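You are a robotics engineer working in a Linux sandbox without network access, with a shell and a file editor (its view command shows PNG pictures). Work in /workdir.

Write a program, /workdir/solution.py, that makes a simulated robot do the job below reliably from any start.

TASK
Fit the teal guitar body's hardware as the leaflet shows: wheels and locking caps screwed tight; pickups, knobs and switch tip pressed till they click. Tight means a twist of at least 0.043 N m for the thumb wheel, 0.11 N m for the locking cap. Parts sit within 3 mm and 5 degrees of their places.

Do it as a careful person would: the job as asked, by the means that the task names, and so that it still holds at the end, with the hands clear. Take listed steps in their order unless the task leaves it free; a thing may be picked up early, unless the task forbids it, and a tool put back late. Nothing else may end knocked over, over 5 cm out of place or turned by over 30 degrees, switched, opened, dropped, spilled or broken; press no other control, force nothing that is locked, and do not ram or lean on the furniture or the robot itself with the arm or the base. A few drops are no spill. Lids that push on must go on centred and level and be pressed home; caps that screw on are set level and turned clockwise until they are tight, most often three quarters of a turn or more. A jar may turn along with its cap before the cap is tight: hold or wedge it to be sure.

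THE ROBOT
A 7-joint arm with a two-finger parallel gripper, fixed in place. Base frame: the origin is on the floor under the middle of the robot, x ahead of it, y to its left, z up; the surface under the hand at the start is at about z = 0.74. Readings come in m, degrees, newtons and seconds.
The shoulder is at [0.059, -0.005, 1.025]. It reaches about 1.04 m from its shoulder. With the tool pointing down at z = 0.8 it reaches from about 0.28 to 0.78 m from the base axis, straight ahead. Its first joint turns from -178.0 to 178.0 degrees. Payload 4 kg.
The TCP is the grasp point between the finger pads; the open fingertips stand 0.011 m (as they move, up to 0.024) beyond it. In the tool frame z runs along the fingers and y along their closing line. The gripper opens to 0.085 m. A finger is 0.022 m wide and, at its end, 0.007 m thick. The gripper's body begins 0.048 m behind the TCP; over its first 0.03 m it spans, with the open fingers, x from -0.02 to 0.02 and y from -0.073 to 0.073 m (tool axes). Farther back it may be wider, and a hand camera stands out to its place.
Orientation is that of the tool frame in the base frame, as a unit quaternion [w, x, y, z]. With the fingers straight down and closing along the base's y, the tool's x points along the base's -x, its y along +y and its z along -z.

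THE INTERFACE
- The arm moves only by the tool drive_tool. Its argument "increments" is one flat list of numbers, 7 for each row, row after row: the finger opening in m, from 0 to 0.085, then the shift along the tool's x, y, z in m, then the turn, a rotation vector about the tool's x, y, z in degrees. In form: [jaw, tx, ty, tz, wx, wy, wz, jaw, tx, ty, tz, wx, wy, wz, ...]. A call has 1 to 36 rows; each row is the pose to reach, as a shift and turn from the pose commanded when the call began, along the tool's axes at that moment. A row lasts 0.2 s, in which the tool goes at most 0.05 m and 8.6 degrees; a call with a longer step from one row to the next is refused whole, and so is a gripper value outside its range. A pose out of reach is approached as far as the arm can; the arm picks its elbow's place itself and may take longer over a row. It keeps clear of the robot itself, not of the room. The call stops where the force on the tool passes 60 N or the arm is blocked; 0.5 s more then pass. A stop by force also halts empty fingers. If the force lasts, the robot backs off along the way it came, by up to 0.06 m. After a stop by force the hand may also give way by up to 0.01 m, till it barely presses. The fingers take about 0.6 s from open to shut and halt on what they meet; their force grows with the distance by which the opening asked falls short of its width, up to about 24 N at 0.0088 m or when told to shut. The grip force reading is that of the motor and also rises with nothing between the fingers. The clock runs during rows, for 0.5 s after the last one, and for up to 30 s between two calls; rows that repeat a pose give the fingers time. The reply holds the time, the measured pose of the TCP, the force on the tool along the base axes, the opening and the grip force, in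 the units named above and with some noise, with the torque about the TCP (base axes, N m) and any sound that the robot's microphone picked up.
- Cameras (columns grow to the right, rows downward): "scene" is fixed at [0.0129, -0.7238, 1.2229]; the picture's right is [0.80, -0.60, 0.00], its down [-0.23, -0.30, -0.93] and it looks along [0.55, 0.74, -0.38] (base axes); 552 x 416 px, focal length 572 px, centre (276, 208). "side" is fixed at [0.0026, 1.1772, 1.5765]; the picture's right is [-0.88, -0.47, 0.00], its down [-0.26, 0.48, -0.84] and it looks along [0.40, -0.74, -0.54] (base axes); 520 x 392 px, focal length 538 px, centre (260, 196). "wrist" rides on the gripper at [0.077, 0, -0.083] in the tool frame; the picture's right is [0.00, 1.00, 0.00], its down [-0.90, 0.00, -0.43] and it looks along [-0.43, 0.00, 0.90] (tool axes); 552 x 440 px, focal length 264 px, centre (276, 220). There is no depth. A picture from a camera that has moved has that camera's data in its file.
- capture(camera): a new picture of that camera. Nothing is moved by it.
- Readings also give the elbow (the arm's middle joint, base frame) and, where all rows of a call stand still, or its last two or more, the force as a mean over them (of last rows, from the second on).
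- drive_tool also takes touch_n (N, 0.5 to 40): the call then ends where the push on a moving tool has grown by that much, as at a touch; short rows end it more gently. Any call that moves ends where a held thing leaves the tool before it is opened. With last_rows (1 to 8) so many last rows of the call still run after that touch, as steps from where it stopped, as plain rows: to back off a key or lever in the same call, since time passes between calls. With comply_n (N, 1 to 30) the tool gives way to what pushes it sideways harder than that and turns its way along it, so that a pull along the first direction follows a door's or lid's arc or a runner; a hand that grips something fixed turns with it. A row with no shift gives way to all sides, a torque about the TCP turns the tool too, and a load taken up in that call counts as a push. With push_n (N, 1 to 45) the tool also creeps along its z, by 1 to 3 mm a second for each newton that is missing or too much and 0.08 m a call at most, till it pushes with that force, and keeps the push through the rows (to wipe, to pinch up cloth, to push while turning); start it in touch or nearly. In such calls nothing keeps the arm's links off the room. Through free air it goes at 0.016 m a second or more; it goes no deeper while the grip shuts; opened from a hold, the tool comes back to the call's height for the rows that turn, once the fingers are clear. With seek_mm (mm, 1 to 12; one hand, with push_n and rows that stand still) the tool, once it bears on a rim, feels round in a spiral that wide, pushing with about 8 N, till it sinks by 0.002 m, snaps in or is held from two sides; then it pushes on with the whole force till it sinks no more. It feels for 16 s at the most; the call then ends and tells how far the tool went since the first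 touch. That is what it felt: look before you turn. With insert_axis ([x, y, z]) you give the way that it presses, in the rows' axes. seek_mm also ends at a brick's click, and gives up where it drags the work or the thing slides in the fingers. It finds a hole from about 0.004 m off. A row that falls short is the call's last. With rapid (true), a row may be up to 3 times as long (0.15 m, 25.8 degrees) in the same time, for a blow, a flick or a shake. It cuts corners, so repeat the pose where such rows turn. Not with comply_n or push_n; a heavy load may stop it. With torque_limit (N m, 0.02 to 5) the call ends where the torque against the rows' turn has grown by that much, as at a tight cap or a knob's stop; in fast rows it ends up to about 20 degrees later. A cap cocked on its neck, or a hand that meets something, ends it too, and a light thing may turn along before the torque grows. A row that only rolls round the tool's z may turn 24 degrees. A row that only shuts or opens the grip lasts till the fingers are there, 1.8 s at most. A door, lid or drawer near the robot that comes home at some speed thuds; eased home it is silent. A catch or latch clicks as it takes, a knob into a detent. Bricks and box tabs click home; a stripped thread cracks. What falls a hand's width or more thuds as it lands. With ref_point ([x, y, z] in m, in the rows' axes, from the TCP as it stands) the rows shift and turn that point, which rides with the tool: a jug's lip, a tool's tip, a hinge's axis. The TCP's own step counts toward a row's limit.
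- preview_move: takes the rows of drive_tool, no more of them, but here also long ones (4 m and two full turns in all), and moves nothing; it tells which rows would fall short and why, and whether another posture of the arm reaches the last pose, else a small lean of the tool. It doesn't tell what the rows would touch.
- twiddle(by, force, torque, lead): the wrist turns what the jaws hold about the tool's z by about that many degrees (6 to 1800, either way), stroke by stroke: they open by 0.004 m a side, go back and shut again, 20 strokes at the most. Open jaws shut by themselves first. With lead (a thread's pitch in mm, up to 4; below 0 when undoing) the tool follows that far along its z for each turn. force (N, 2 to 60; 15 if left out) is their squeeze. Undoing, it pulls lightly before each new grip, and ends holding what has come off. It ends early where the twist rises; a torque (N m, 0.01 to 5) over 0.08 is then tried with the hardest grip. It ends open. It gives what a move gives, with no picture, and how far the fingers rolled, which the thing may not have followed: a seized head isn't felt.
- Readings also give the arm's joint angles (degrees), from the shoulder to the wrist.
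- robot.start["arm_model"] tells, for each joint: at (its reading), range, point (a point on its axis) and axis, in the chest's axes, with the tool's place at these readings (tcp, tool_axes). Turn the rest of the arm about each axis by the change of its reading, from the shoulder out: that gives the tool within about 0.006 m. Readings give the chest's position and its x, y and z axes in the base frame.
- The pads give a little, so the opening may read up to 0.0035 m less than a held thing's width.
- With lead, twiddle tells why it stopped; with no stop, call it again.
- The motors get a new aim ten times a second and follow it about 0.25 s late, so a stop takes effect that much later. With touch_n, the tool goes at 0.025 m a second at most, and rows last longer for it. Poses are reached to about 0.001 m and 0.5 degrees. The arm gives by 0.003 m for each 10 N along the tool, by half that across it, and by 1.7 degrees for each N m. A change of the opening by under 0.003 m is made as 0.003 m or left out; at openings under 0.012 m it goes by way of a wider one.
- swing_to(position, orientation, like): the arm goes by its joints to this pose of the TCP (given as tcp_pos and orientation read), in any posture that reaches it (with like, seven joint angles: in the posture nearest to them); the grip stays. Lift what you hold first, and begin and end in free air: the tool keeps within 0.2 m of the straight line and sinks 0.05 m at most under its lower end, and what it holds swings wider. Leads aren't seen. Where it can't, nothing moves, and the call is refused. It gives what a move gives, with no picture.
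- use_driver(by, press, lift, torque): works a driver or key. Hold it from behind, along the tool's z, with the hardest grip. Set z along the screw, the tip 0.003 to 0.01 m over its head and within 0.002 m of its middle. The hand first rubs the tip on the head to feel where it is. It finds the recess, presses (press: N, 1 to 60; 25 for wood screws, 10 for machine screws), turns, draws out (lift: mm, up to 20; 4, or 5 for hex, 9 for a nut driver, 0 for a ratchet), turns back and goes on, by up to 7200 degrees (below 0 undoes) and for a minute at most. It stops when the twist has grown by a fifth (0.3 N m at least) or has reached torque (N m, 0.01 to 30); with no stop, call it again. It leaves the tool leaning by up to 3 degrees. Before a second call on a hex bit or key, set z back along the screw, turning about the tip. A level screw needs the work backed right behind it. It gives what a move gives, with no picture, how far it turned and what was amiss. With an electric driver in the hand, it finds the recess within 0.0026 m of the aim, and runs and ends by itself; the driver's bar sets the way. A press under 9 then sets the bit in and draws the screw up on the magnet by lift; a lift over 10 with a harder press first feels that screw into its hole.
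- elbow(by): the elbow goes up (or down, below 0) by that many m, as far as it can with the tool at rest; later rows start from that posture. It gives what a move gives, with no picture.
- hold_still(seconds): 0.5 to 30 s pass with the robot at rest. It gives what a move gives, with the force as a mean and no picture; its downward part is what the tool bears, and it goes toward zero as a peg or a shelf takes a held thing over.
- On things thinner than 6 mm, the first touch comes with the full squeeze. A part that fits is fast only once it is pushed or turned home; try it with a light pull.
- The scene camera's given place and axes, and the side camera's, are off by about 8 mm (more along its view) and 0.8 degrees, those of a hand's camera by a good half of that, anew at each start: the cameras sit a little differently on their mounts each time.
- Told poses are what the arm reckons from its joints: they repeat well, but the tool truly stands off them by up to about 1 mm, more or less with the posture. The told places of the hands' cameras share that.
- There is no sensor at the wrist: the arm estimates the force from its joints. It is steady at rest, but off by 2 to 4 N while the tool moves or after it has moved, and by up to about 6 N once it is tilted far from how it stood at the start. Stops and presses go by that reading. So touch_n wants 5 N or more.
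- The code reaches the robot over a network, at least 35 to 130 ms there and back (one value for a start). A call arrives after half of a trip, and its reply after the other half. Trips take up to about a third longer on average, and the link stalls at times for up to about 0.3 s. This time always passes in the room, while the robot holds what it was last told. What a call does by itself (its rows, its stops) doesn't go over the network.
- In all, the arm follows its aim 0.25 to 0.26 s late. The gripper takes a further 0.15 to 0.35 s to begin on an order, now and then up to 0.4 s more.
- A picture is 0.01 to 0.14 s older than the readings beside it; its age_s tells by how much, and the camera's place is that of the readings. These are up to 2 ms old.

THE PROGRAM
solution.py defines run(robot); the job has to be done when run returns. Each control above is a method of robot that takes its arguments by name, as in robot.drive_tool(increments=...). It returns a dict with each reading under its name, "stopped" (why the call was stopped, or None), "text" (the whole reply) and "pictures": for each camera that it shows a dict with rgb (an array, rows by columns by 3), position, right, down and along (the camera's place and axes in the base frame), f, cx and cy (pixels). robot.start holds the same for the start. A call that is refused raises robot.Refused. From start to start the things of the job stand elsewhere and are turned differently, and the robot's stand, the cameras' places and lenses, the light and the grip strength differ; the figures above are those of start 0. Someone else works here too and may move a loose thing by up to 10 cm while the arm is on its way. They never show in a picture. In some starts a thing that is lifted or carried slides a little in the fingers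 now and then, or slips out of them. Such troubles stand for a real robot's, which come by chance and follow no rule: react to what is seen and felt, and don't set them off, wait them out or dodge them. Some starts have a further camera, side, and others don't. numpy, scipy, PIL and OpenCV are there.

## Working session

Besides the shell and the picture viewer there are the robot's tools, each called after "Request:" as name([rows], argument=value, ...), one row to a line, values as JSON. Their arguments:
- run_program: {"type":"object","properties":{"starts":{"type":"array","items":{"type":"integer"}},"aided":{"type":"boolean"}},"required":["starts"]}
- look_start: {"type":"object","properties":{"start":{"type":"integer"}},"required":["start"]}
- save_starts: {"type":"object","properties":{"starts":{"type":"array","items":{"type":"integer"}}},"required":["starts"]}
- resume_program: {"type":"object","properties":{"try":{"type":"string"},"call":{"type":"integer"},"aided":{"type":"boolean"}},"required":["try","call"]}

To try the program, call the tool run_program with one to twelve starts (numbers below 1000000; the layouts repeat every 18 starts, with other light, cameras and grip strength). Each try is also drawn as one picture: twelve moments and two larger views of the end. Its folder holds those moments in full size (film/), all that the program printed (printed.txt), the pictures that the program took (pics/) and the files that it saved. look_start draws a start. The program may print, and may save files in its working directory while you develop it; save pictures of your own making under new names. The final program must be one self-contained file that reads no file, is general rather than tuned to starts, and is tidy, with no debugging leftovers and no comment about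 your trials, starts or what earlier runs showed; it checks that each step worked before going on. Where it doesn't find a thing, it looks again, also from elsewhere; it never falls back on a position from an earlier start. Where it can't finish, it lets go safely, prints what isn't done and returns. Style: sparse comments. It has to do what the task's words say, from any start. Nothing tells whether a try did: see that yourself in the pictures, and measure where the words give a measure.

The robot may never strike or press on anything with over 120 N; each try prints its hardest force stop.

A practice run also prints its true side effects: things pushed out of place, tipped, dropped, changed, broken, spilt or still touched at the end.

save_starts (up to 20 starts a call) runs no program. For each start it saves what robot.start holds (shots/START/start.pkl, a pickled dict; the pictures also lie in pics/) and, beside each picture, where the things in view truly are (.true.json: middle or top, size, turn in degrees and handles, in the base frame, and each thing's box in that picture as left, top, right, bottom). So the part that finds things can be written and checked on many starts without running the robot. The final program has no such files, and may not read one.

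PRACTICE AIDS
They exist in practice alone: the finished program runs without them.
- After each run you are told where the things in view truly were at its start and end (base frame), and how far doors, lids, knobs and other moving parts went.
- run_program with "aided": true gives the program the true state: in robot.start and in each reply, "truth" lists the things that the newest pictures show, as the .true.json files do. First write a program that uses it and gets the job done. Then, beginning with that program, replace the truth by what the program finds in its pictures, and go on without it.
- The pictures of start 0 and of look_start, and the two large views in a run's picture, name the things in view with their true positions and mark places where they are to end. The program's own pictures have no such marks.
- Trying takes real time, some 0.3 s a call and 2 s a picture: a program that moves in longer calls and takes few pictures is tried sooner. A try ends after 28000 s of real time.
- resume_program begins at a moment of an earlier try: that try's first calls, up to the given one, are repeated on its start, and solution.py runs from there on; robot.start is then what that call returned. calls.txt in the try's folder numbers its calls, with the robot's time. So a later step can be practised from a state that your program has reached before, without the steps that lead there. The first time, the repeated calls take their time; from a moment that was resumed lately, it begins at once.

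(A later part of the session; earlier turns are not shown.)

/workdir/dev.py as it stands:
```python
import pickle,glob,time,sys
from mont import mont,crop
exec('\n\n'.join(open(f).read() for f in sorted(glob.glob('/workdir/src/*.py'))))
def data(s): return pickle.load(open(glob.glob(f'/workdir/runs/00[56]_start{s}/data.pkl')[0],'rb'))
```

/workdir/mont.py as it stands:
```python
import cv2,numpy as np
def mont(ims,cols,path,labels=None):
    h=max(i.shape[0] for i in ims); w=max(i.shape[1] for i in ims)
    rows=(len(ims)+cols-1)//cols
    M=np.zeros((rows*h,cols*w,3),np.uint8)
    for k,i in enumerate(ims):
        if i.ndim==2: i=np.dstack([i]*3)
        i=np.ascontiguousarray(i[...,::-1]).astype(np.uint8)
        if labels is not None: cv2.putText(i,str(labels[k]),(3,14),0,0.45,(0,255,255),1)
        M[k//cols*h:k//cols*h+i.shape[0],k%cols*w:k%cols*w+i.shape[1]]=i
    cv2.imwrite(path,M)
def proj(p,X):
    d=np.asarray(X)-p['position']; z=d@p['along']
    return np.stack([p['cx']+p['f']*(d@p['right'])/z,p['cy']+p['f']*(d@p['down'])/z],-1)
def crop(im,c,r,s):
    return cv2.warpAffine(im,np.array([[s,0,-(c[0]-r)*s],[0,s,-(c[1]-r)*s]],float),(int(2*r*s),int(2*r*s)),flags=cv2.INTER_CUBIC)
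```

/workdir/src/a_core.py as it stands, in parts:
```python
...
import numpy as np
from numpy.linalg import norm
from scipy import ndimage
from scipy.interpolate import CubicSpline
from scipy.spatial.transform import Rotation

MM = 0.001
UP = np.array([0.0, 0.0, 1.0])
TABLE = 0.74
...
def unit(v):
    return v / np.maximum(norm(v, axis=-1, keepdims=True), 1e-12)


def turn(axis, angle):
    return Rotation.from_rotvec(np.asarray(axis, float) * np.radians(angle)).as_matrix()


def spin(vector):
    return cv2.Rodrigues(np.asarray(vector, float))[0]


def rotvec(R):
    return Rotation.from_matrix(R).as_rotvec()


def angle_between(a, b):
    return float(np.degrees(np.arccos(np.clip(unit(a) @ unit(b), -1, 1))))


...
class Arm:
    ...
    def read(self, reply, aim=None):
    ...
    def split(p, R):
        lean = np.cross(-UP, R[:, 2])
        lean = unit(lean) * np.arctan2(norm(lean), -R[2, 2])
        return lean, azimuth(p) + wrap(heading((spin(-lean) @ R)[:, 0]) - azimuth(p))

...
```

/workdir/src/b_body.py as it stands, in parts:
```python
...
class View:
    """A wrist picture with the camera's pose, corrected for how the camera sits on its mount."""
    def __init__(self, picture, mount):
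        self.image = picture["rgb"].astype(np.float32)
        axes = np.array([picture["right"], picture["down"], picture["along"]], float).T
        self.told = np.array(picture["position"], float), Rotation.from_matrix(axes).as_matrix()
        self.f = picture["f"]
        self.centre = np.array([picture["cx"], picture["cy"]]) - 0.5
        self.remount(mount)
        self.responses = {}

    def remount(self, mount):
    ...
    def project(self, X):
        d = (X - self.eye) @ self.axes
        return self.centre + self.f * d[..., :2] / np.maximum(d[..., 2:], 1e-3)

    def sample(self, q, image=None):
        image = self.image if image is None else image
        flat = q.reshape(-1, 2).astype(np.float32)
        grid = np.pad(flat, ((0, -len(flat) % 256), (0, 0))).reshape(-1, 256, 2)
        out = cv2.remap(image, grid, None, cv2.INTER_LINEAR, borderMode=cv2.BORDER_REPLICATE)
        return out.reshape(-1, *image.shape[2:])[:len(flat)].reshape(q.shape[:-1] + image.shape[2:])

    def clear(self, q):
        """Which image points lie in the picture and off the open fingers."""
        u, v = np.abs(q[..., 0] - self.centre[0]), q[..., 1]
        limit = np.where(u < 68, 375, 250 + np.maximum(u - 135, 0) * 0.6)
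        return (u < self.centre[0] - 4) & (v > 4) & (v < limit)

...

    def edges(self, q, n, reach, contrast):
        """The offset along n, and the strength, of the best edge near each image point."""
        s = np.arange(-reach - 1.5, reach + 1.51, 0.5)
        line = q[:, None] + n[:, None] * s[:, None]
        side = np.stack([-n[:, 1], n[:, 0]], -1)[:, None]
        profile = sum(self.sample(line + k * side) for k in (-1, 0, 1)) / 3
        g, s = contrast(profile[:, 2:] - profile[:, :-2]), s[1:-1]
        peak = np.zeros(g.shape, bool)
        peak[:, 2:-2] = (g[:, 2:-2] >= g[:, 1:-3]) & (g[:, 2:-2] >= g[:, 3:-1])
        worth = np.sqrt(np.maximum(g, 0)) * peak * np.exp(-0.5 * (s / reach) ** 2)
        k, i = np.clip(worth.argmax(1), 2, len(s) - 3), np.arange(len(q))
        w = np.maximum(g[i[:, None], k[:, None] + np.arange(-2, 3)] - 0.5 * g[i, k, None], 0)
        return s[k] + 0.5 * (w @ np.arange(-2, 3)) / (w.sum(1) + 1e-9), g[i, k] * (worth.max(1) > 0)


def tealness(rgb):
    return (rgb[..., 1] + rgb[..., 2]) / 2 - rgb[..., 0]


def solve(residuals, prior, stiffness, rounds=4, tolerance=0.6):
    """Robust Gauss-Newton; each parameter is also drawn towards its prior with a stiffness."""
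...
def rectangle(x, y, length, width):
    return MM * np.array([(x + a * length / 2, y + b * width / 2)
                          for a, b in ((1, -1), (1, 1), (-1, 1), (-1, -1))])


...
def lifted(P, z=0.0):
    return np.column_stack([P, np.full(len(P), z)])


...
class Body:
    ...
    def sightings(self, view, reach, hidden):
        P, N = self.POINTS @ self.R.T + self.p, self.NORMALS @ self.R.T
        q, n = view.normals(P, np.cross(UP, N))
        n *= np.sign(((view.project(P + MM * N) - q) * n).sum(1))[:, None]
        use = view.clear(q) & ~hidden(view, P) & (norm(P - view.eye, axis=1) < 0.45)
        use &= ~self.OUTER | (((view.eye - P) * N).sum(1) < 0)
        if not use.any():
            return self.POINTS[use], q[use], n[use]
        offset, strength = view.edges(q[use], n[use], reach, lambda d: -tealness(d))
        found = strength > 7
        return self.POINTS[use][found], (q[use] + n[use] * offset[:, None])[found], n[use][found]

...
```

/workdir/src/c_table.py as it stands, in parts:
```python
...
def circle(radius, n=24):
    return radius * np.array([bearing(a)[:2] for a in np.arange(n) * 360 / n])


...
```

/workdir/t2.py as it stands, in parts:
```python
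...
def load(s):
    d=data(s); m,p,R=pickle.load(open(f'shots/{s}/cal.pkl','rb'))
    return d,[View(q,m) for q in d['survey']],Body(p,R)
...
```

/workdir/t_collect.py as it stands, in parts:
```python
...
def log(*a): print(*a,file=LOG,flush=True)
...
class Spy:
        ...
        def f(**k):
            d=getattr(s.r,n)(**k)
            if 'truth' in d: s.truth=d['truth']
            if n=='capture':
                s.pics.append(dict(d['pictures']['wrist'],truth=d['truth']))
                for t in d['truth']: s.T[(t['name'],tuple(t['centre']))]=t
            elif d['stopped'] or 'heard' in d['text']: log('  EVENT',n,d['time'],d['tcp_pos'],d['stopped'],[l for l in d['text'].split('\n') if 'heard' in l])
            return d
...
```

View /workdir/v/a.png

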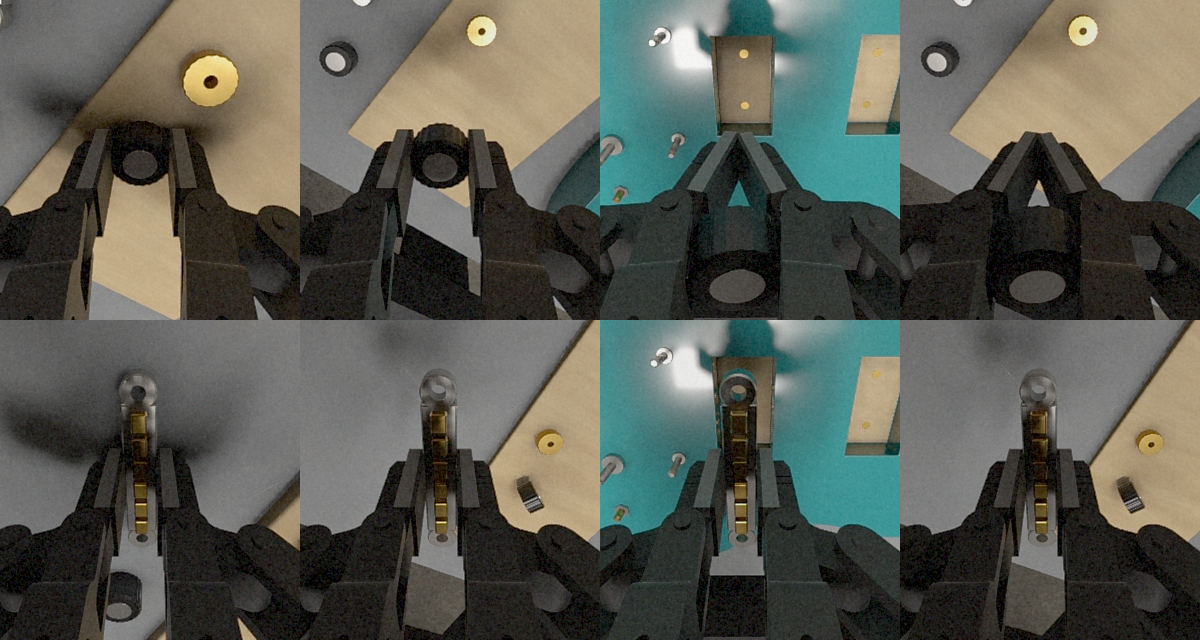

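```bash
cd /workdir && cat > t3.py <<'EOF'
from dev import *
def D(s): return pickle.load(open(glob.glob(f'runs/0*_start{s}/data.pkl')[-1],'rb'))
if __name__=='__main__':
    ims=[];L=[]
    for s,name,k in ((21,'thumb wheel',0),(18,'locking cap',0),(19,'locking cap',0),(22,'locking cap',1),(18,'volume knob',0),(18,'tone knob',1),(18,'switch tip',0),(20,'switch tip',0),(21,'switch tip',0),(23,'switch tip',0)):
        d=D(s); t,p,pics=[l for l in d['looks'] if l[0] and l[0]['name']==name][k]
        for pic in pics:
            v=View(pic,d['mount']); ims.append((255*(crop(pic['rgb'],v.project(np.array(t['centre'])),25,4)/255)**.75)); L.append(f"{s} {t['tilt']}")
    mont(ims,8,'v/a.png',L)
EOF
python3 t3.py
```

```text
(no output)
```

View /workdir/v/a.png

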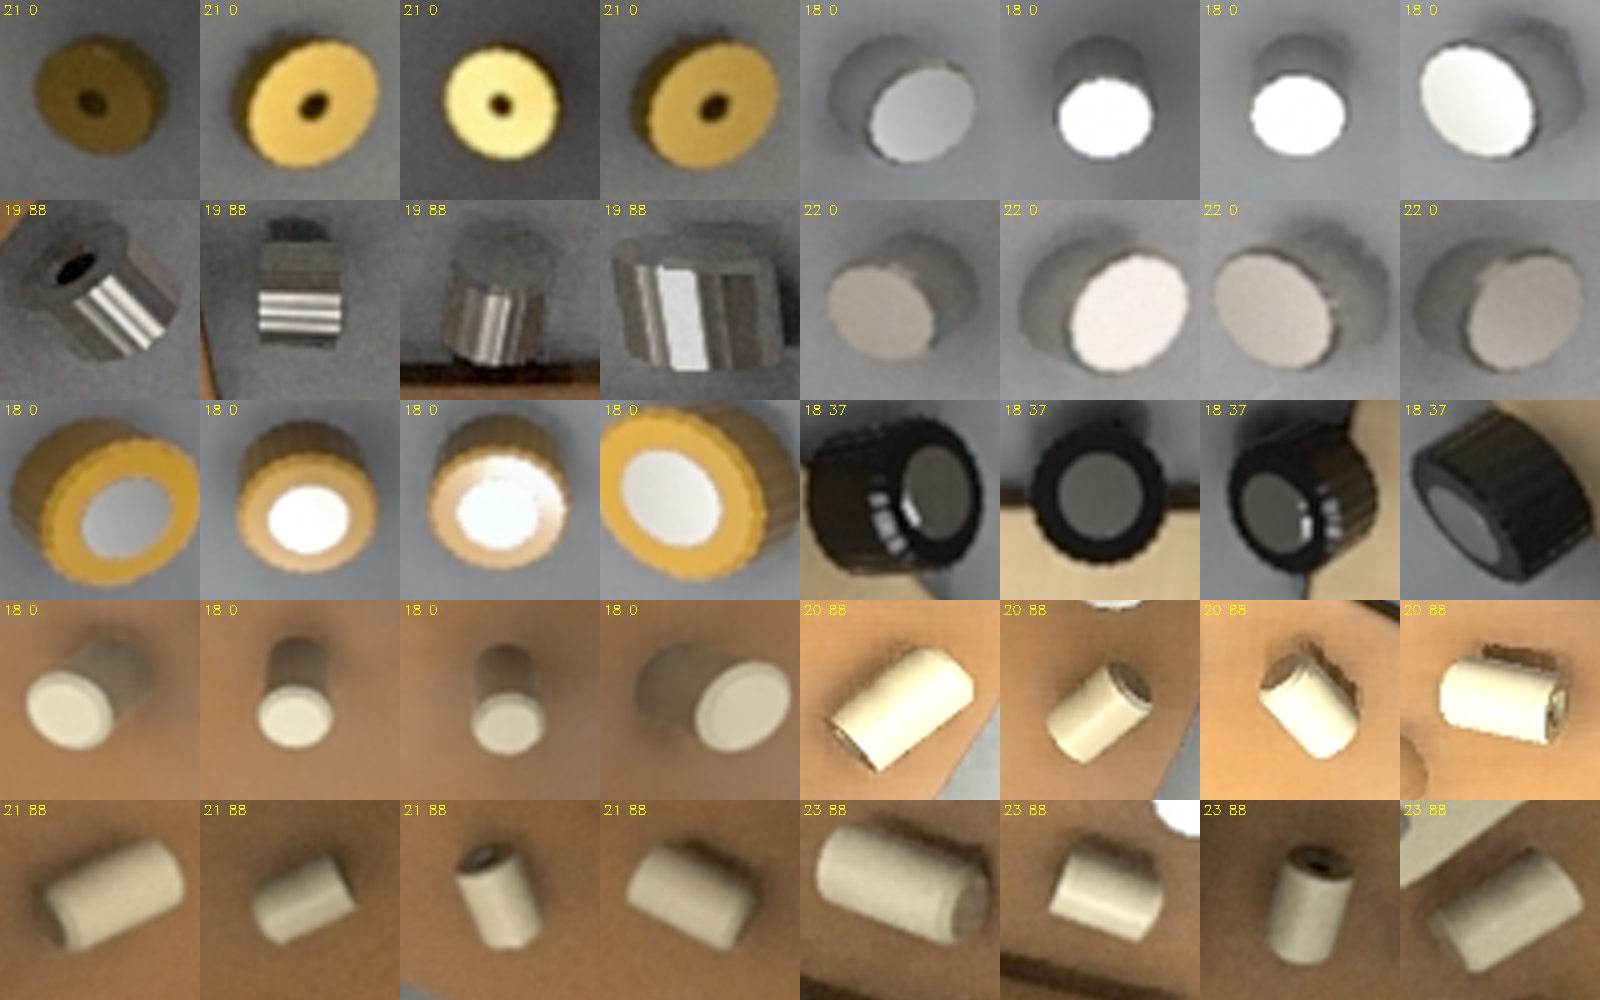

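```bash
cd /workdir && cat > t4.py <<'EOF'
from t3 import *
ims=[];L=[]
for s,name,k in ((21,'saddle bridge',0),(21,'stop tailpiece',0),(21,'guitar pickup',0),(19,'guitar pickup',1)):
    d=D(s); t,p,pics=[l for l in d['looks'] if l[0] and l[0]['name']==name][k]
    for pic in pics:
        v=View(pic,d['mount']); ims.append((255*(crop(pic['rgb'],v.project(np.array(t['centre'])),98,2)/255)**.65)[40:-40]); L.append(f"{s} {t['tilt']}")
mont(ims,4,'v/a.png',L)
EOF
python3 t4.py
```

```text
(no output)
```

View /workdir/v/a.png

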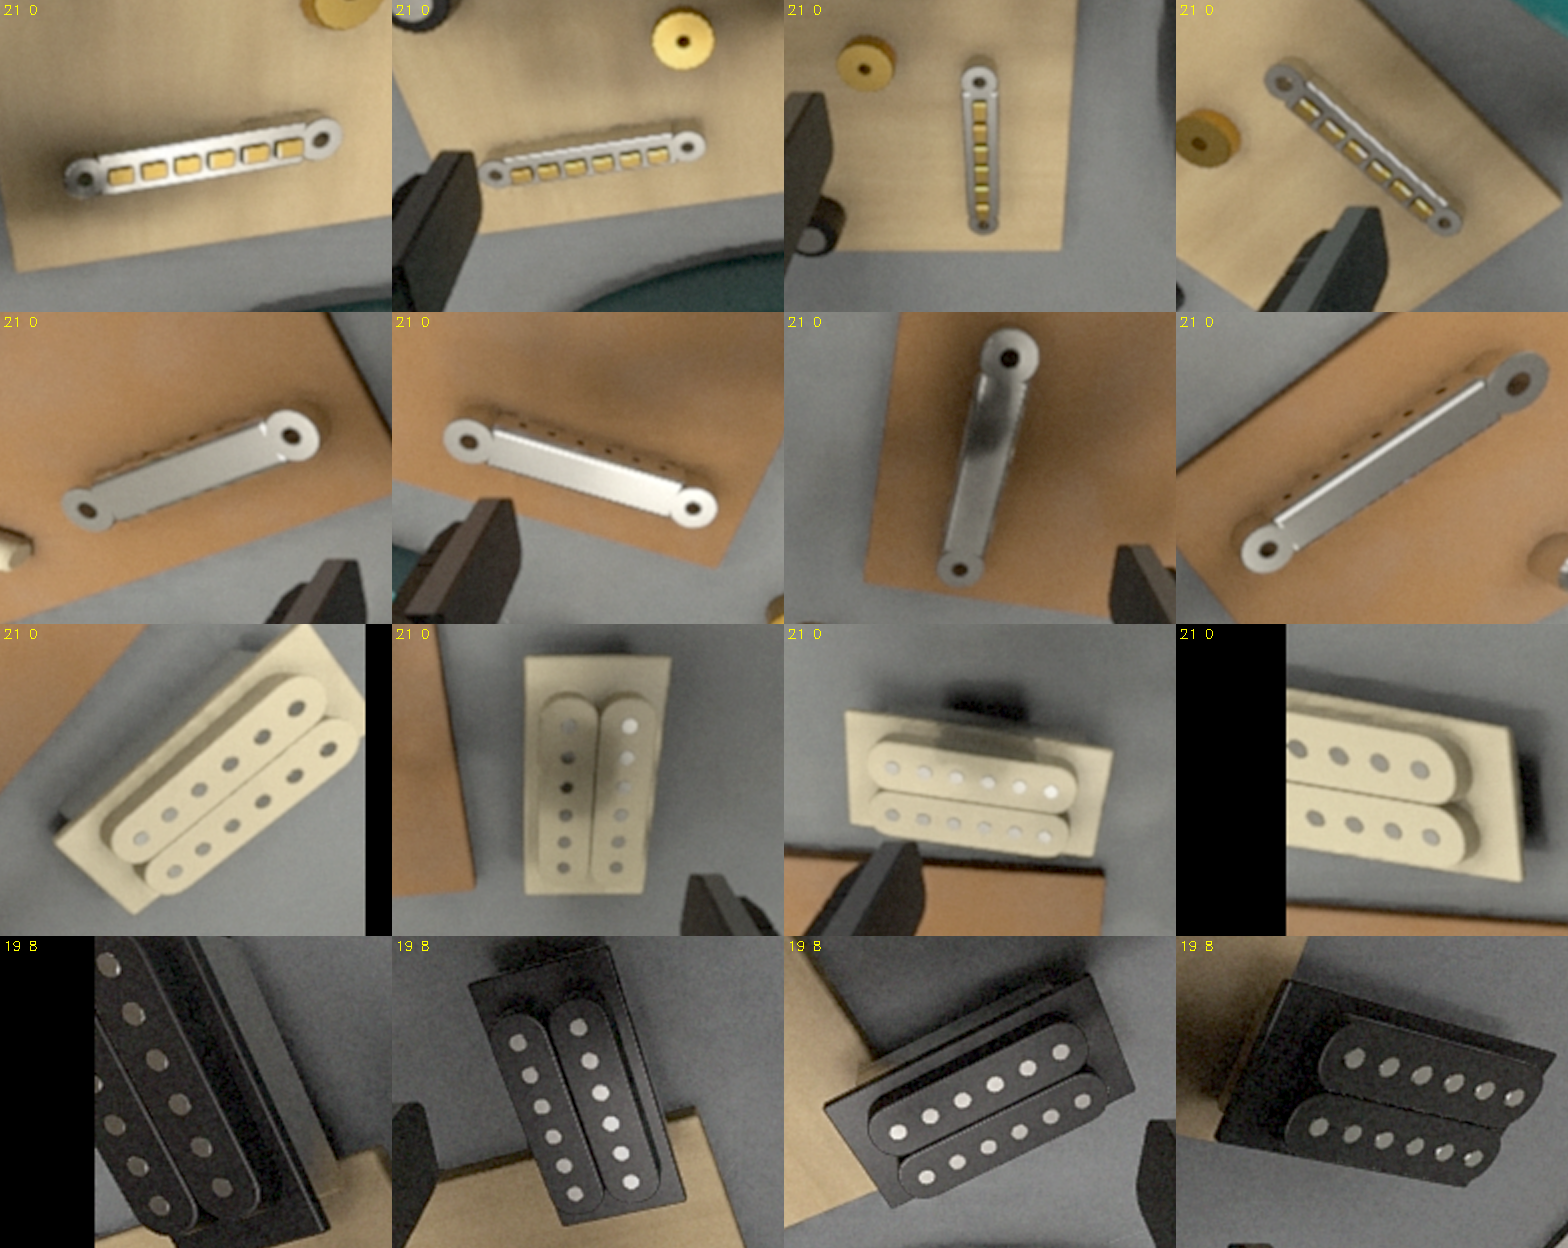

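```bash
cd /workdir && cat > src/e_parts.py <<'EOF'
# ---------------------------------------------------------------- the hardware's shapes

def box(x, y, length, width):
    return rectangle(x, y, length, width) / MM


def bobbin(x, length, radius):
    ring = circle(radius, 16) @ turn(UP, 11.25)[:2, :2].T
    return ring + np.column_stack([np.full(16, x), np.sign(ring[:, 1]) * (length / 2 - radius)])


class Shape:
    """Upright prisms (outline, bottom, top) with rings (x, y, z, radius, facing) on them, in mm."""

    def __init__(self, prisms, rings, width, is_round=False):
        self.width, self.round = width * MM, is_round
        self.height = MM * max(top for _, _, top in prisms)
        edges, self.solids, corners = [], [], []
        for outline, bottom, top in prisms:
            a = lifted(outline)
            b = np.roll(a, -1, 0)
            normals = np.cross(unit(b - a), UP)
            for k, n in enumerate(normals):
                count = max(1, round(norm(b[k] - a[k]) / 3.5))
                for t in (np.arange(count) + 0.5) / count:
                    for z, face in ((bottom, -UP), (top, UP)):
                        edges.append((a[k] + t * (b[k] - a[k]) + z * UP, np.cross(UP, n), face, n, [0] * 3))
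                count = max(1, round((top - bottom) / 3.5))
                for t in (np.arange(count) + 0.5) / count:
                    smooth = n @ normals[k - 1] > 0.7
                    edges.append((a[k] + (bottom + t * (top - bottom)) * UP, UP, normals[k - 1], n, [smooth] * 3))
            self.solids.append((np.vstack([normals, UP, -UP]),
                                MM * (np.r_[(a * normals).sum(1), top, -bottom] - 0.3)))
            corners += [a + bottom * UP, a + top * UP]
        self.rims = len(edges)
        for x, y, z, radius, facing in rings:
            for n in lifted(circle(1, int(np.clip(3 * radius, 6, 16)))):
                edges.append(((x, y, z) + radius * n, np.cross(UP, n), facing * UP, facing * UP, [0] * 3))
        P, self.T, self.A, self.B, smooth = np.moveaxis(np.array(edges, float), 1, 0)
        self.smooth = smooth[:, 0] > 0
        self.P = MM * P - self.height / 2 * UP
        corners = MM * np.vstack(corners) - self.height / 2 * UP
        self.hull = corners[ConvexHull(corners).vertices]
        self.reach = norm(self.hull, axis=1).max()
        self.sights = unit(np.random.default_rng(0).normal(size=(500, 3)))
        self.covered = np.array([self.blocked(MM * P, d) for d in self.sights])

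    def blocked(self, P, direction):
        hit = np.zeros(len(P), bool)
        for normals, offsets in self.solids:
            rate = normals @ direction
            t = (offsets - P @ normals.T) / rate
            hit |= np.maximum(t[:, rate < 0].max(1), 0) < t[:, rate > 0].min(1)
        return hit

    def visible(self, p, R, eye):
        """The edge points that show from a place, and how well each can be expected to show."""
        eye = (eye - p) @ R
        a, b = ((eye - self.P) * self.A).sum(1), ((eye - self.P) * self.B).sum(1)
        shown = np.where(self.smooth, a * b < 0, np.maximum(a, b) > 0.12 * norm(eye))
        shown &= ~self.covered[(self.sights @ eye).argmax()] | self.smooth & (len(self.solids) == 1)
        lit = np.maximum((a > 0) * (self.A @ R[2]), (b > 0) * (self.B @ R[2]))
        return np.flatnonzero(shown), np.where(lit[shown] > 0.4, 1.0, 0.4)

    def attitudes(self, leaning):
        """Ways in which the part may lie, either on a level surface or propped up by something."""
        if self.round:
            tilts = (18, 36, 54, 72, 108, 126, 144, 162) if leaning else (0, 90, 180)
            return [turn(UP, yaw) @ turn([0, 1, 0], tilt) for tilt in tilts
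                    for yaw in np.linspace(0, 360, 1 + int(22 * np.sin(np.radians(tilt))), endpoint=False)]
        rolls = (0, 90, 180, 270)
        poses = [(roll, 0) for roll in rolls]
        if leaning:
            poses = ([(roll + lean, 0) for roll in rolls for lean in (-20, 20, 45)]
                     + [(roll, pitch) for roll in rolls for pitch in (-9, 9)]
                     + [(0, pitch) for pitch in (-28, -18, 18, 28)])
        return [turn(UP, yaw) @ turn([1, 0, 0], pitch) @ turn([0, 1, 0], roll)
                for roll, pitch in poses for yaw in range(0, 180, 5)]


def turned_part(radius, height, rings):
    return Shape([(circle(radius), 0, height)], [(0, 0, z, r, 1 if z else -1) for z, r in rings], 2 * radius, True)


def bar(width, span, height, bore, extras=()):
    bosses = [(circle(width / 2, 16) + (0, y), 0, height) for y in (-span / 2, span / 2)]
    holes = [(0, y, z, bore, 1 if z else -1) for y in (-span / 2, span / 2) for z in (0, height)]
    return Shape([(box(0, 0, width - 1, span - width + 2), 0, height), *bosses, *extras], holes, width)


STRINGS = 10.4 * (np.arange(6) - 2.5)
WHEEL = turned_part(10.2, 8, [(0, 2.6), (8, 2.6)])
CAP = turned_part(8.8, 14, [(0, 3.3)])
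KNOB = turned_part(12.3, 14, [(0, 3.3), (14, 7.5)])
TIP = turned_part(5.8, 17, [(0, 2.3)])
BRIDGE = bar(14, 74, 9, 2.6, [(box(0, y, 5, 7.5), 9, 13) for y in STRINGS])
TAILPIECE = bar(18, 82, 12, 3.2)
PICKUP = Shape([(box(0, 0, 37, 69), 0, 18), (box(0, 0, 44, 88), 18, 22),
                (bobbin(-9, 68, 8.8), 22, 30), (bobbin(9, 68, 8.8), 22, 30)],
               [(x, y, 30.3, 2.2, 1) for x in (-9, 9) for y in STRINGS], 35.7)
EOF
sed -i 's/^from scipy.spatial.transform import Rotation/from scipy.spatial import ConvexHull\nfrom scipy.spatial.transform import Rotation/' src/a_core.py
cat > src/f_match.py <<'EOF'
# ---------------------------------------------------------------- finding a shape in pictures

def contrast(difference):
    return norm(difference, axis=-1)


def outline_in(view, shape, p, R, reach, hidden=None):
    """The shape's edge points in a view: which, their weights, and where the picture has edges there."""
    k, weight = shape.visible(p, R, view.eye)
    P = shape.P[k] @ R.T + p
    q, n = view.normals(P, shape.T[k] @ R.T)
    use = ~hidden(view, P) if hidden else view.clear(q)
    k, weight, q, n = k[use], weight[use], q[use], n[use]
    if not len(k):
        return k, weight, q, n, weight, weight
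    return (k, weight, q, n, *view.edges(q, n, reach, contrast, view.tones))


def refine(views, shape, p, R, reaches=(4, 3, 2, 1.5), stiffness=(200,) * 3 + (3,) * 3, hidden=None):
    """Draws a pose onto the pictures' edges; the stiffness, along the part's axes, holds it back."""
    p0, R0 = p, R
    for reach in reaches:
        seen = [outline_in(view, shape, p, R, reach, hidden) for view in views]

        def residuals(x):
            S, out = spin(R0 @ x[3:]) @ R, []
            for view, (k, weight, q, n, offset, strength) in zip(views, seen):
                off = ((view.project(shape.P[k] @ S.T + p + R0 @ x[:3]) - q) * n).sum(1) - offset
                out.append(off * np.sqrt(weight * np.clip(strength / 0.25 - 0.1, 0, 1)))
            return np.concatenate(out)

        prior = np.r_[(p0 - p) @ R0, rotvec(R0 @ R.T) @ R0]
        x, _ = solve(residuals, prior, np.array(stiffness, float), 5, reach / 3)
        p, R = p + R0 @ x[:3], spin(R0 @ x[3:]) @ R
    return p, R


def evidence(views, shape, p, R, hidden=None):
    """How much of the shape's edges the pictures show (0 to 1), and of how many."""
    found = total = 0.0
    for view in views:
        _, weight, _, _, offset, strength = outline_in(view, shape, p, R, 1.5, hidden)
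        found += weight @ (np.clip(strength / 0.12 - 0.25, 0, 1) * np.exp(-(offset / 1.1) ** 2))
        total += weight.sum()
    return found / max(total, 20), total


class Patch:
    """Edge maps of the pictures, laid on a level plane around a place."""
    STEP, HALF, BINS = 1.3 * MM, 100, 8

    def __init__(self, views, target, ground):
        self.views, self.ground = views, ground
        self.middle = np.r_[target[:2], ground + 0.015]
        s = self.STEP * np.arange(-self.HALF, self.HALF + 0.1, 0.5)
        plane = self.middle + np.stack([*np.meshgrid(s, s, indexing="ij"), np.zeros((len(s),) * 2)], -1)
        self.maps = []
        for view in views:
            q = view.project(plane)
            gx, gy = np.gradient(cv2.GaussianBlur(view.sample(q, view.tones), (0, 0), 0.8), axis=(0, 1))
            xx, yy, xy = (gx * gx).sum(-1), (gy * gy).sum(-1), (gx * gy).sum(-1)
            size, angle = np.sqrt(xx + yy), np.arctan2(2 * xy, xx - yy) / 2
            size = size / (size + 0.06) * np.minimum(size / (1.6 * cv2.blur(size, (9, 9)) + 0.01), 1)
            maps = np.array([cv2.GaussianBlur(cv2.dilate(size * np.cos(angle - a) ** 8, np.ones((3, 3))), (0, 0), 1.3)
                             for a in np.arange(self.BINS) * np.pi / self.BINS], np.float32)
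            self.maps.append(np.where(view.clear(q), maps - 0.5 * maps.mean(0), 0.08)[:, ::2, ::2].copy())

    def search(self, shape, leaning, count):
        """The best few poses of a shape that covers the place."""
        r, pad = int((0.8 * shape.reach + 0.008) / self.STEP), 4
        windows = [sliding_window_view(m, (2 * (r + pad) + 1,) * 2, (1, 2)) for m in self.maps]
        lifts, found = MM * np.array([-6, -3, 0, 3, 6]), []
        for R in shape.attitudes(leaning):
            p = np.r_[self.middle[:2], self.ground - (shape.hull @ R[2]).min() + 4.5 * MM]
            score, total = np.zeros((len(lifts), 2 * r + 1, 2 * r + 1), np.float32), 0
            for view, window in zip(self.views, windows):
                k, weight = (a[::1 + len(shape.P) // 300] for a in shape.visible(p, R, view.eye))
                ray, T = shape.P[k] @ R.T + p - view.eye, shape.T[k] @ R.T
                flat = view.eye + ray * (self.middle[2] - view.eye[2]) / ray[:, 2:] - self.middle
                i, j = np.round(flat[:, :2] / self.STEP).astype(int).T + self.HALF - r - pad
                T = T - ray * T[:, 2:] / ray[:, 2:]
                b = np.round(np.arctan2(T[:, 0], -T[:, 1]) / np.pi * self.BINS).astype(int) % self.BINS
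                edge = window.shape[1] - 1
                votes = np.tensordot(weight.astype(np.float32), window[b, i.clip(0, edge), j.clip(0, edge)], 1)
                total += weight.sum()
                slope = (p - view.eye)[:2] / (view.eye - p)[2] / self.STEP
                for n, lift in enumerate(lifts):
                    i, j = pad + np.round(lift * slope).astype(int).clip(-pad, pad)
                    score[n] += votes[i:i + 2 * r + 1, j:j + 2 * r + 1]
            n, i, j = np.unravel_index(score.argmax(), score.shape)
            found.append((score.max() / total ** 0.75, p + ((i - r) * self.STEP, (j - r) * self.STEP, lifts[n]), R))
        best = []
        for _, p, R in sorted(found, key=lambda f: -f[0]):
            if len(best) < count and all(norm(p - q) > 0.008 or R[:, 2] @ S[:, 2] < 0.85 for q, S in best):
                best.append((p, R))
        return best
EOF
sed -i 's/^from numpy.linalg import norm/from numpy.lib.stride_tricks import sliding_window_view\nfrom numpy.linalg import norm/' src/a_core.py
python3 - <<'EOF'
s=open('src/b_body.py').read()
s=s.replace('''        self.responses = {}
''','''        self.tones = np.log(self.image + 25)
''').replace("def edges(self, q, n, reach, contrast):","def edges(self, q, n, reach, contrast, image=None):").replace("self.sample(line + k * side) for","self.sample(line + k * side, image) for")
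open('src/b_body.py','w').write(s)
EOF
cat > t4.py <<'EOF'
from t3 import *
SH={'thumb wheel':WHEEL,'locking cap':CAP,'saddle bridge':BRIDGE,'stop tailpiece':TAILPIECE,'guitar pickup':PICKUP,'volume knob':KNOB,'tone knob':KNOB,'switch tip':TIP}
def draw(v,sh,p,R,r,s,hidden=None,g=.7):
    c=v.project(p); im=np.ascontiguousarray((255*(np.clip(crop(v.image,c,r,s),0,255)/255)**g).astype(np.uint8))
    k,w,q,n,off,st=outline_in(v,sh,p,R,1.5,hidden)
    for a,o,t in zip((q-c+r)*s,off,st): cv2.circle(im,tuple((a*8).astype(int)),8,(0,255,0) if abs(o)<.8 and t>.08 else (255,0,0),-1,shift=3)
    return im
if __name__=='__main__':
    out=[]
    for s in range(18,24):
        d=D(s); o=[]
        for t,p0,pics in d['looks']:
            if not t: continue
            vs=[View(q,d['mount']) for q in pics]; sh=SH[t['name']]; t0=time.time(); P=Patch(vs,p0,TABLE)
            H=[refine(vs,sh,*h) for lean in (0,1) for h in P.search(sh,lean,3)]
            E=[evidence(vs,sh,*h) for h in H]; k=np.argmax([(e-.3)*n for e,n in E]); p,R=H[k]
            tt=min([u for q in pics for u in q['truth'] if u['name']==t['name']],key=lambda u:norm(p0-u['centre']))
            err=(p-tt['centre'])*1e3; tilt=angle_between(R[:,2],UP); out.append((s,t['name'],tt,p,R))
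            bad=norm(err)>3 or abs(tilt-tt['tilt'])>4
            o.append(f"{t['name'].split()[-1][:4]} {E[k][0]:.2f}"+(f" BAD{err.round(1)} {tilt:.0f}/{tt['tilt']}" if bad else f" {norm(err):.1f}"))
        print(s,'; '.join(o),round(time.time()-t0,1),flush=True)
    pickle.dump(out,open('fits.pkl','wb'))
EOF
time python3 t4.py
```

```text
18 knob 0.73 BAD[ 0.4 -1.3 -1.2] 5/0; knob 0.77 BAD[ 0.7 -0.8 -1.4] 4/0; cap 0.71 BAD[ 0.  -0.6 -1.7] 4/0; tip 0.72 1.9; cap 0.72 BAD[ 1.  -0.7 -1.3] 5/0; tail 0.59 BAD[ 0.5 -0.4 -0.9] 179/0; pick 0.29 BAD[-0.1 -5.1  4.3] 164/0; brid 0.76 0.6; whee 0.86 BAD[ 0.4 -0.2 -0.8] 179/0; knob 0.68 0.9; pick 0.68 0.4; whee 0.83 BAD[ 0.3 -0.1 -0.9] 180/0; knob 0.70 1.0 0.7
19 cap 0.61 1.3; knob 0.68 BAD[ 0.5  0.2 -1.1] 5/0; tip 0.73 1.5; tail 0.63 BAD[ 0.7 -0.1 -0.8] 179/0; cap 0.73 BAD[ 0.5  0.2 -1.6] 5/0; pick 0.34 BAD[-1.6 -6.1  2.1] 178/0; knob 0.74 1.8; pick 0.72 0.8; whee 0.89 0.9; knob 0.74 1.4; whee 0.86 0.8; brid 0.72 0.6; knob 0.76 1.2 0.7
20 pick 0.69 1.8; knob 0.72 1.5; knob 0.72 BAD[-0.6 -0.3 -0.8] 4/0; cap 0.73 BAD[-1.2 -0.4 -0.6] 5/0; tip 0.73 1.7; cap 0.76 BAD[-1.1 -0.4 -0.8] 5/0; tail 0.67 BAD[-1.  -0.8  0.1] 177/0; pick 0.82 1.3; whee 0.92 BAD[-1.  -0.5  0.1] 179/0; whee 0.91 BAD[-0.7 -0.6  0.3] 180/0; brid 0.77 0.9; knob 0.77 1.1; knob 0.73 1.6 0.6
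21 pick 0.50 BAD[0.  0.  8.7] 179/0; cap 0.70 BAD[ 0.3 -0.1 -1.2] 5/0; knob 0.72 1.1; tail 0.55 BAD[ 0.4 -0.2 -0.7] 180/0; cap 0.73 1.2; knob 0.73 1.0; tip 0.74 BAD[ 0.5 -0.7 -0.2] 95/88; whee 0.78 BAD[ 0.1 -0.8 -0.9] 177/0; brid 0.71 0.9; whee 0.81 1.2; pick 0.60 0.2; knob 0.69 0.8; knob 0.65 0.7 0.6
22 knob 0.69 BAD[-1.1 -0.3 -0.7] 6/0; knob 0.72 BAD[-0.7 -0.3 -0.5] 5/0; tip 0.68 0.6; tail 0.54 BAD[-0.5 -0.7 -0.5] 180/0; cap 0.70 BAD[-0.6 -0.1 -0.8] 5/0; cap 0.61 BAD[-0.9 -0.2 -0.8] 5/0; pick 0.62 0.6; whee 0.83 0.7; brid 0.69 1.0; whee 0.81 BAD[-0.3 -0.5 -0.3] 178/0; pick 0.35 BAD[-0.5 -2.6 -3.7] 178/15; knob 0.67 1.1; knob 0.70 0.8 0.6
23 knob 0.74 BAD[-0.7 -1.3 -1. ] 5/0; tail 0.60 BAD[-0.5 -1.6 -0.5] 176/0; cap 0.67 BAD[-1.3 -1.5 -1.2] 4/0; tip 0.72 BAD[-0.7 -2.1 -0. ] 95/88; knob 0.75 BAD[-0.5 -1.4 -1.2] 4/0; pick 0.35 BAD[-0.7 -4.7  0.7] 15/0; cap 0.69 2.6; whee 0.79 1.8; brid 0.72 1.9; whee 0.82 2.2; knob 0.67 2.1; pick 0.50 BAD[ 0.1 -2.   8.7] 178/0; knob 0.67 2.6 0.6
real	1m34.097s
user	2m18.261s
sys	0m0.846s
```

```bash
cd /workdir && cat > t5.py <<'EOF'
from t4 import *
ims=[]
for s,name,k in ((18,'locking cap',0),(18,'volume knob',0),(21,'switch tip',0),(21,'thumb wheel',0)):
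    d=D(s); t,p0,pics=[l for l in d['looks'] if l[0] and l[0]['name']==name][k]; vs=[View(q,d['mount']) for q in pics]; sh=SH[name]
    H=[refine(vs,sh,*h) for h in Patch(vs,p0,TABLE).search(sh,0,3)]; p,R=max(H,key=lambda h:evidence(vs,sh,*h)[0])
    ims+=[draw(v,sh,p,R,28,7) for v in vs[:2]]
for s,name,k in ((21,'guitar pickup',0),(21,'saddle bridge',0)):
    d=D(s); t,p0,pics=[l for l in d['looks'] if l[0] and l[0]['name']==name][k]; vs=[View(q,d['mount']) for q in pics]; sh=SH[name]
    p,R=refine(vs,sh,np.array(t['centre']),turn(UP,t['yaw']),stiffness=(200,200,200,1000,1000,3))
    ims+=[draw(v,sh,p,R,78,2.5) for v in (vs[0],vs[2])]
mont(ims,4,'v/a.png')
EOF
python3 t5.py
```

```text
(no output)
```

View /workdir/v/a.png

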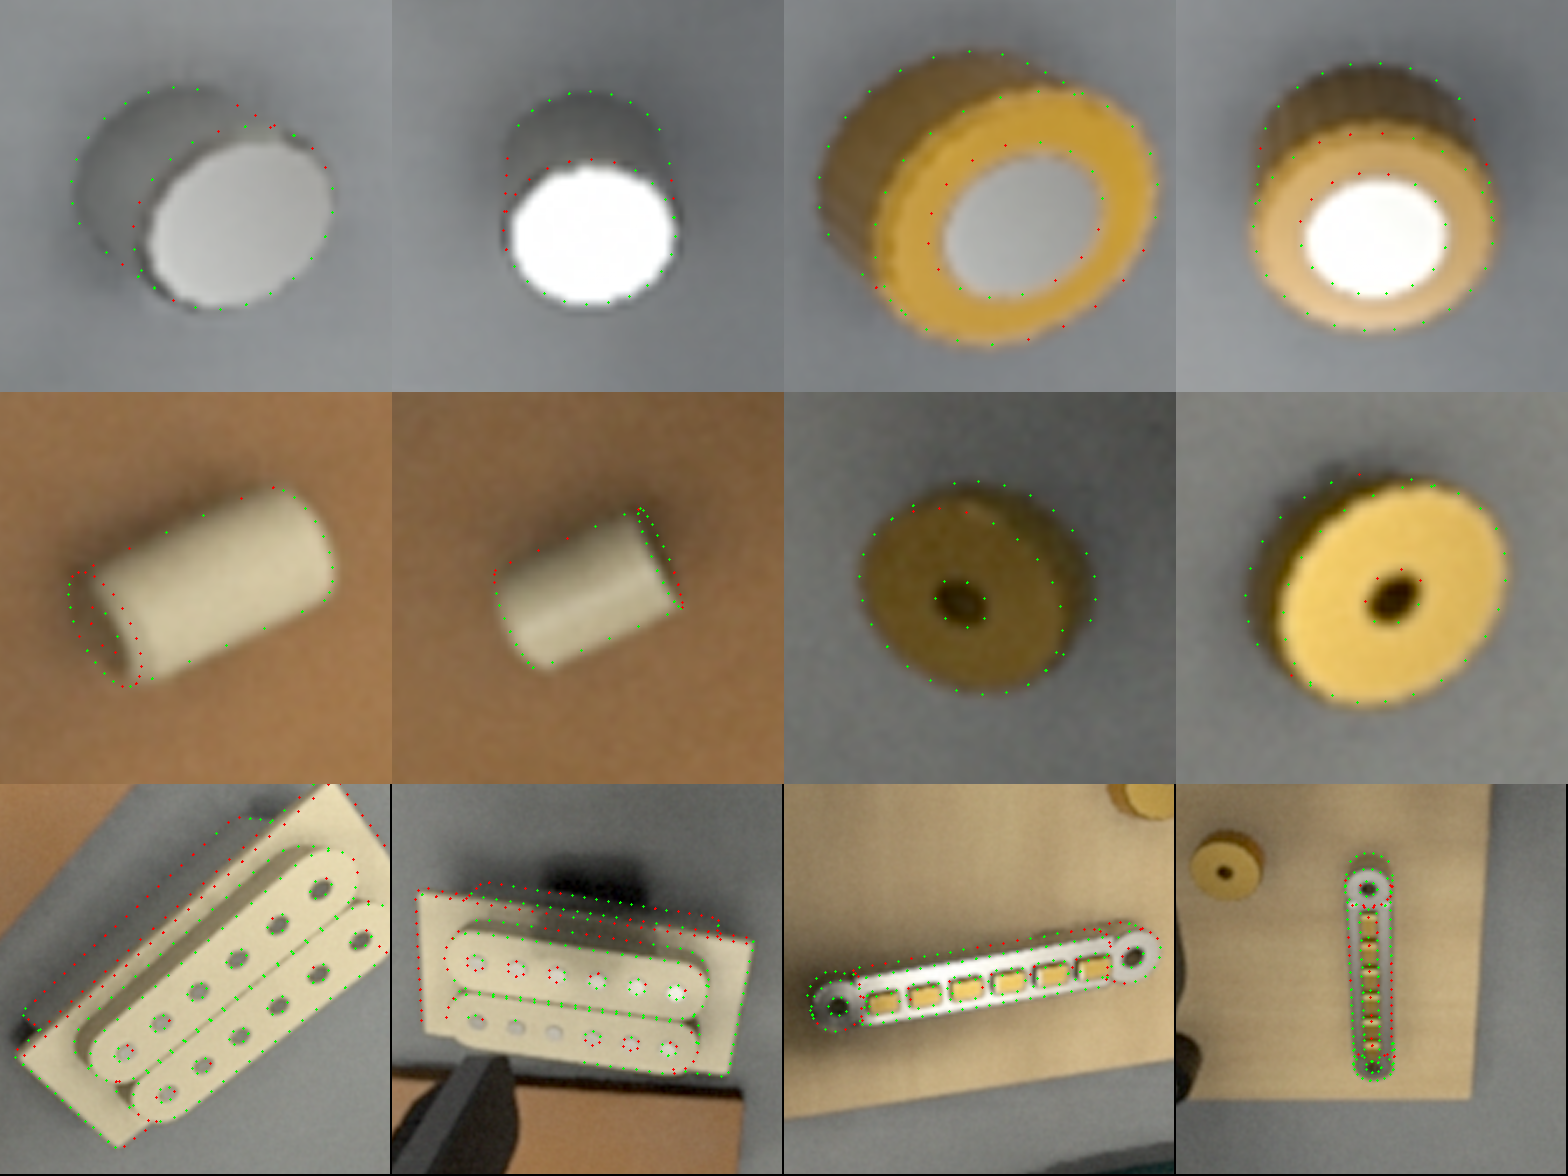

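```bash
cd /workdir && python3 - <<'EOF'
s=open('src/b_body.py').read()
s=s.replace("def edges(self, q, n, reach, contrast, image=None):","def edges(self, q, n, reach, contrast):").replace("self.sample(line + k * side, image) for","self.sample(line + k * side) for")
s=s.replace("contrast(profile[:, 2:] - profile[:, :-2]), s[1:-1]","contrast(profile[:, 2:] - profile[:, :-2], profile), s[1:-1]").replace("lambda d: -tealness(d)","lambda d, _: -tealness(d)")
s=s.replace('''        self.tones = np.log(self.image + 25)
''','')
open('src/b_body.py','w').write(s)
s=open('src/f_match.py').read()
s=s.replace('''def contrast(difference):
    return norm(difference, axis=-1)
''','''def contrast(difference, profile):
    return norm(difference / (profile.mean(1, keepdims=True) + 25), axis=-1)
''').replace("contrast, view.tones)","contrast)").replace("view.sample(q, view.tones)","np.log(view.sample(q) + 25)")
open('src/f_match.py','w').write(s)
s=open('src/e_parts.py').read()
s=s.replace("(outline, bottom, top) with","(outline, bottom, top, chamfer) with").replace("for _, _, top in prisms","for _, _, top, _ in prisms").replace("for outline, bottom, top in prisms","for outline, bottom, top, chamfer in prisms")
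s=s.replace('''                    for z, face in ((bottom, -UP), (top, UP)):
                        edges.append((a[k] + t * (b[k] - a[k]) + z * UP, np.cross(UP, n), face, n, [0] * 3))
''','''                    for shift, face in ((bottom * UP, -UP), (top * UP - chamfer * n, UP)):
                        edges.append((a[k] + t * (b[k] - a[k]) + shift, np.cross(UP, n), face, n, [0] * 3))
''')
s=s.replace("        self.sights = unit(np.random.default_rng(0).normal(size=(500, 3)))\n","").replace("self.sights","SIGHTS").replace("class Shape:","SIGHTS = unit(np.random.default_rng(0).normal(size=(500, 3)))\n\n\nclass Shape:")
s=s.replace("        self.covered = np.array([self.blocked(MM * P, d) for d in SIGHTS])","        self.covered = np.array([self.blocked(MM * P, d) & (len(prisms) > 1) for d in SIGHTS])").replace(" | self.smooth & (len(self.solids) == 1)","")
a=s.index('def turned_part')
s=s[:a]+'''def turned_part(radius, height, chamfer, rings):
    rings = [(0, 0, z, r, 1 if z else -1) for z, r in rings]
    return Shape([(circle(radius), 0, height, chamfer)], rings, 2 * radius, True)


def bar(middle, width, span, height, bore, extras=()):
    bosses = [(circle(width / 2, 16) + (0, y), 0, height, 0) for y in (-span / 2, span / 2)]
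    holes = [(0, y, z, bore, 1 if z else -1) for y in (-span / 2, span / 2) for z in (0, height)]
    return Shape([middle, *bosses, *extras], holes, width)


STRINGS = 10.4 * (np.arange(6) - 2.5)
'''
open('src/e_parts.py','w').write(s)
EOF
cat > t5.py <<'EOF'
from t3 import *
cv2.setNumThreads(1)
def ring(r): return circle(r)
MK={
'thumb wheel':(lambda r,h,c,b:turned_part(r,h,c,[(0,b),(h,b)]),[10.2,8,.2,2.4]),
'locking cap':(lambda r,h,c:turned_part(r,h,c,[(0,3.3)]),[8.8,14,.8]),
'knob':(lambda r,h,c,i,z:turned_part(r,h,c,[(0,3.3),(z,i)]),[12.3,14,.5,6.9,14]),
'switch tip':(lambda r,h,c:turned_part(r,h,c,[(0,2.3)]),[5.8,17,.8]),
'saddle bridge':(lambda w,l,hm,c,W,sp,h,b,sx,sy,st,k:bar((box(0,0,w,l),0,hm,c),W,sp,h,b,[(box(0,y*k,sx,sy),hm,st,0) for y in STRINGS]),[13,62,9,.3,14,74,9,2.6,5,7.5,13,1]),
'stop tailpiece':(lambda w,l,hm,c,W,sp,h,b:bar((box(0,0,w,l),0,hm,c),W,sp,h,b),[17,66,12,.5,18,82,12,3.2]),
'guitar pickup':(lambda bw,bl,z1,w,l,z2,x,cl,cr,z3,z4,pr,k:Shape([(box(0,0,bw,bl),0,z1,0),(box(0,0,w,l),z1,z2,0),(bobbin(-x,cl,cr),z2,z3,0),(bobbin(x,cl,cr),z2,z3,0)],[(u,y*k,z4,pr,1) for u in (-x,x) for y in STRINGS],35.7),[37,69,19,44,88,22,9,68,8.8,30,30.3,2.2,1]),
}
def cases(name):
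    out=[]
    for s in range(18,24):
        d=D(s); dz=d['body'][0][2]-.782
        for t,p0,pics in d['looks']:
            if t and name in t['name'] and t['tilt']==0:
                out.append(([View(q,d['mount']) for q in pics],np.r_[t['centre'][:2],t['foot_top_z'][0]+dz],turn(UP,t['yaw'])))
    return out[:8]
name=sys.argv[1]; mk,x=MK[name]; x=np.array(x,float); C=cases(name); sh=mk(*x)
def fitall(sh,C,re):
    return [(vs,refine(vs,sh,p+UP*sh.height/2,R,re,(200,200,30000,3000,3000,3))) for vs,p,R in C]
def upd(F,sh): return [(vs,p-UP*sh.height/2,R) for vs,(p,R) in F]
C=upd(fitall(sh,C,(5,3,2,1.5)),sh)
def score(x):
    sh=mk(*x); return np.mean([evidence(vs,sh,p+UP*sh.height/2,R)[0] for vs,p,R in C])
best=score(x); print(name,len(C),round(best,3))
for step in (1,.5,.5,.25,.25,.12):
    for k in range(len(x)):
        for sg in (1,-1):
            while True:
                y=x.copy(); y[k]+=sg*step*(.02 if abs(x[k]-1)<.1 and k>8 else 1); v=score(y)
                if v>best+.0005 and y[k]>=0: x,best=y,v
                else: break
    sh=mk(*x); C=upd(fitall(sh,C,(2,1.5)),sh); best=score(x)
print(name,round(best,3),x.round(2).tolist())
EOF
export OMP_NUM_THREADS=1 OPENBLAS_NUM_THREADS=1; (for n in "thumb wheel" "locking cap" knob "switch tip" "saddle bridge" "stop tailpiece"; do python3 t5.py "$n"; done) > o1.txt 2>&1 & python3 t5.py "guitar pickup"; wait; cat o1.txt; python3 -c "
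from t3 import *
for s in range(18,24): print(D(s)['body'][0][2],D(s)['mount'].round(4))"
```

```text
guitar pickup 8 0.621
guitar pickup 0.746 [36.75, 69.0, 21.25, 44.0, 87.88, 21.88, 9.0, 68.0, 8.8, 30.75, 30.3, 2.2, 1.0]
thumb wheel 8 0.81
thumb wheel 0.865 [10.32, 8.38, 0.2, 2.52]
locking cap 8 0.823
locking cap 0.854 [8.8, 14.37, 0.8]
knob 8 0.749
knob 0.828 [12.3, 14.38, 0.75, 7.03, 14.75]
switch tip 3 0.652
switch tip 0.74 [5.92, 17.5, 0.8]
saddle bridge 6 0.709
saddle bridge 0.787 [13.75, 64.5, 8.75, 0.3, 13.5, 74.0, 9.25, 2.6, 5.5, 8.12, 13.0, 1.0]
stop tailpiece 6 0.594
stop tailpiece 0.706 [14.25, 67.5, 12.38, 0.5, 17.38, 82.25, 12.0, 3.2]
0.7808686074827424 [-0.0044  0.0015  0.002  -0.003  -0.0034  0.0009]
0.7811420509966605 [ 0.0041  0.0024  0.0118  0.0006 -0.002   0.0015]
0.7817793761021006 [-0.0002  0.0015 -0.0113  0.0028 -0.0084 -0.0024]
0.7808596065783088 [ 0.0015 -0.0009 -0.0115 -0.0094  0.0036  0.0012]
0.7816781970796435 [ 0.0033 -0.0004  0.002  -0.006   0.0024  0.0131]
0.78100474435574 [-0.004   0.0018  0.0077 -0.0033  0.0054 -0.005 ]
```

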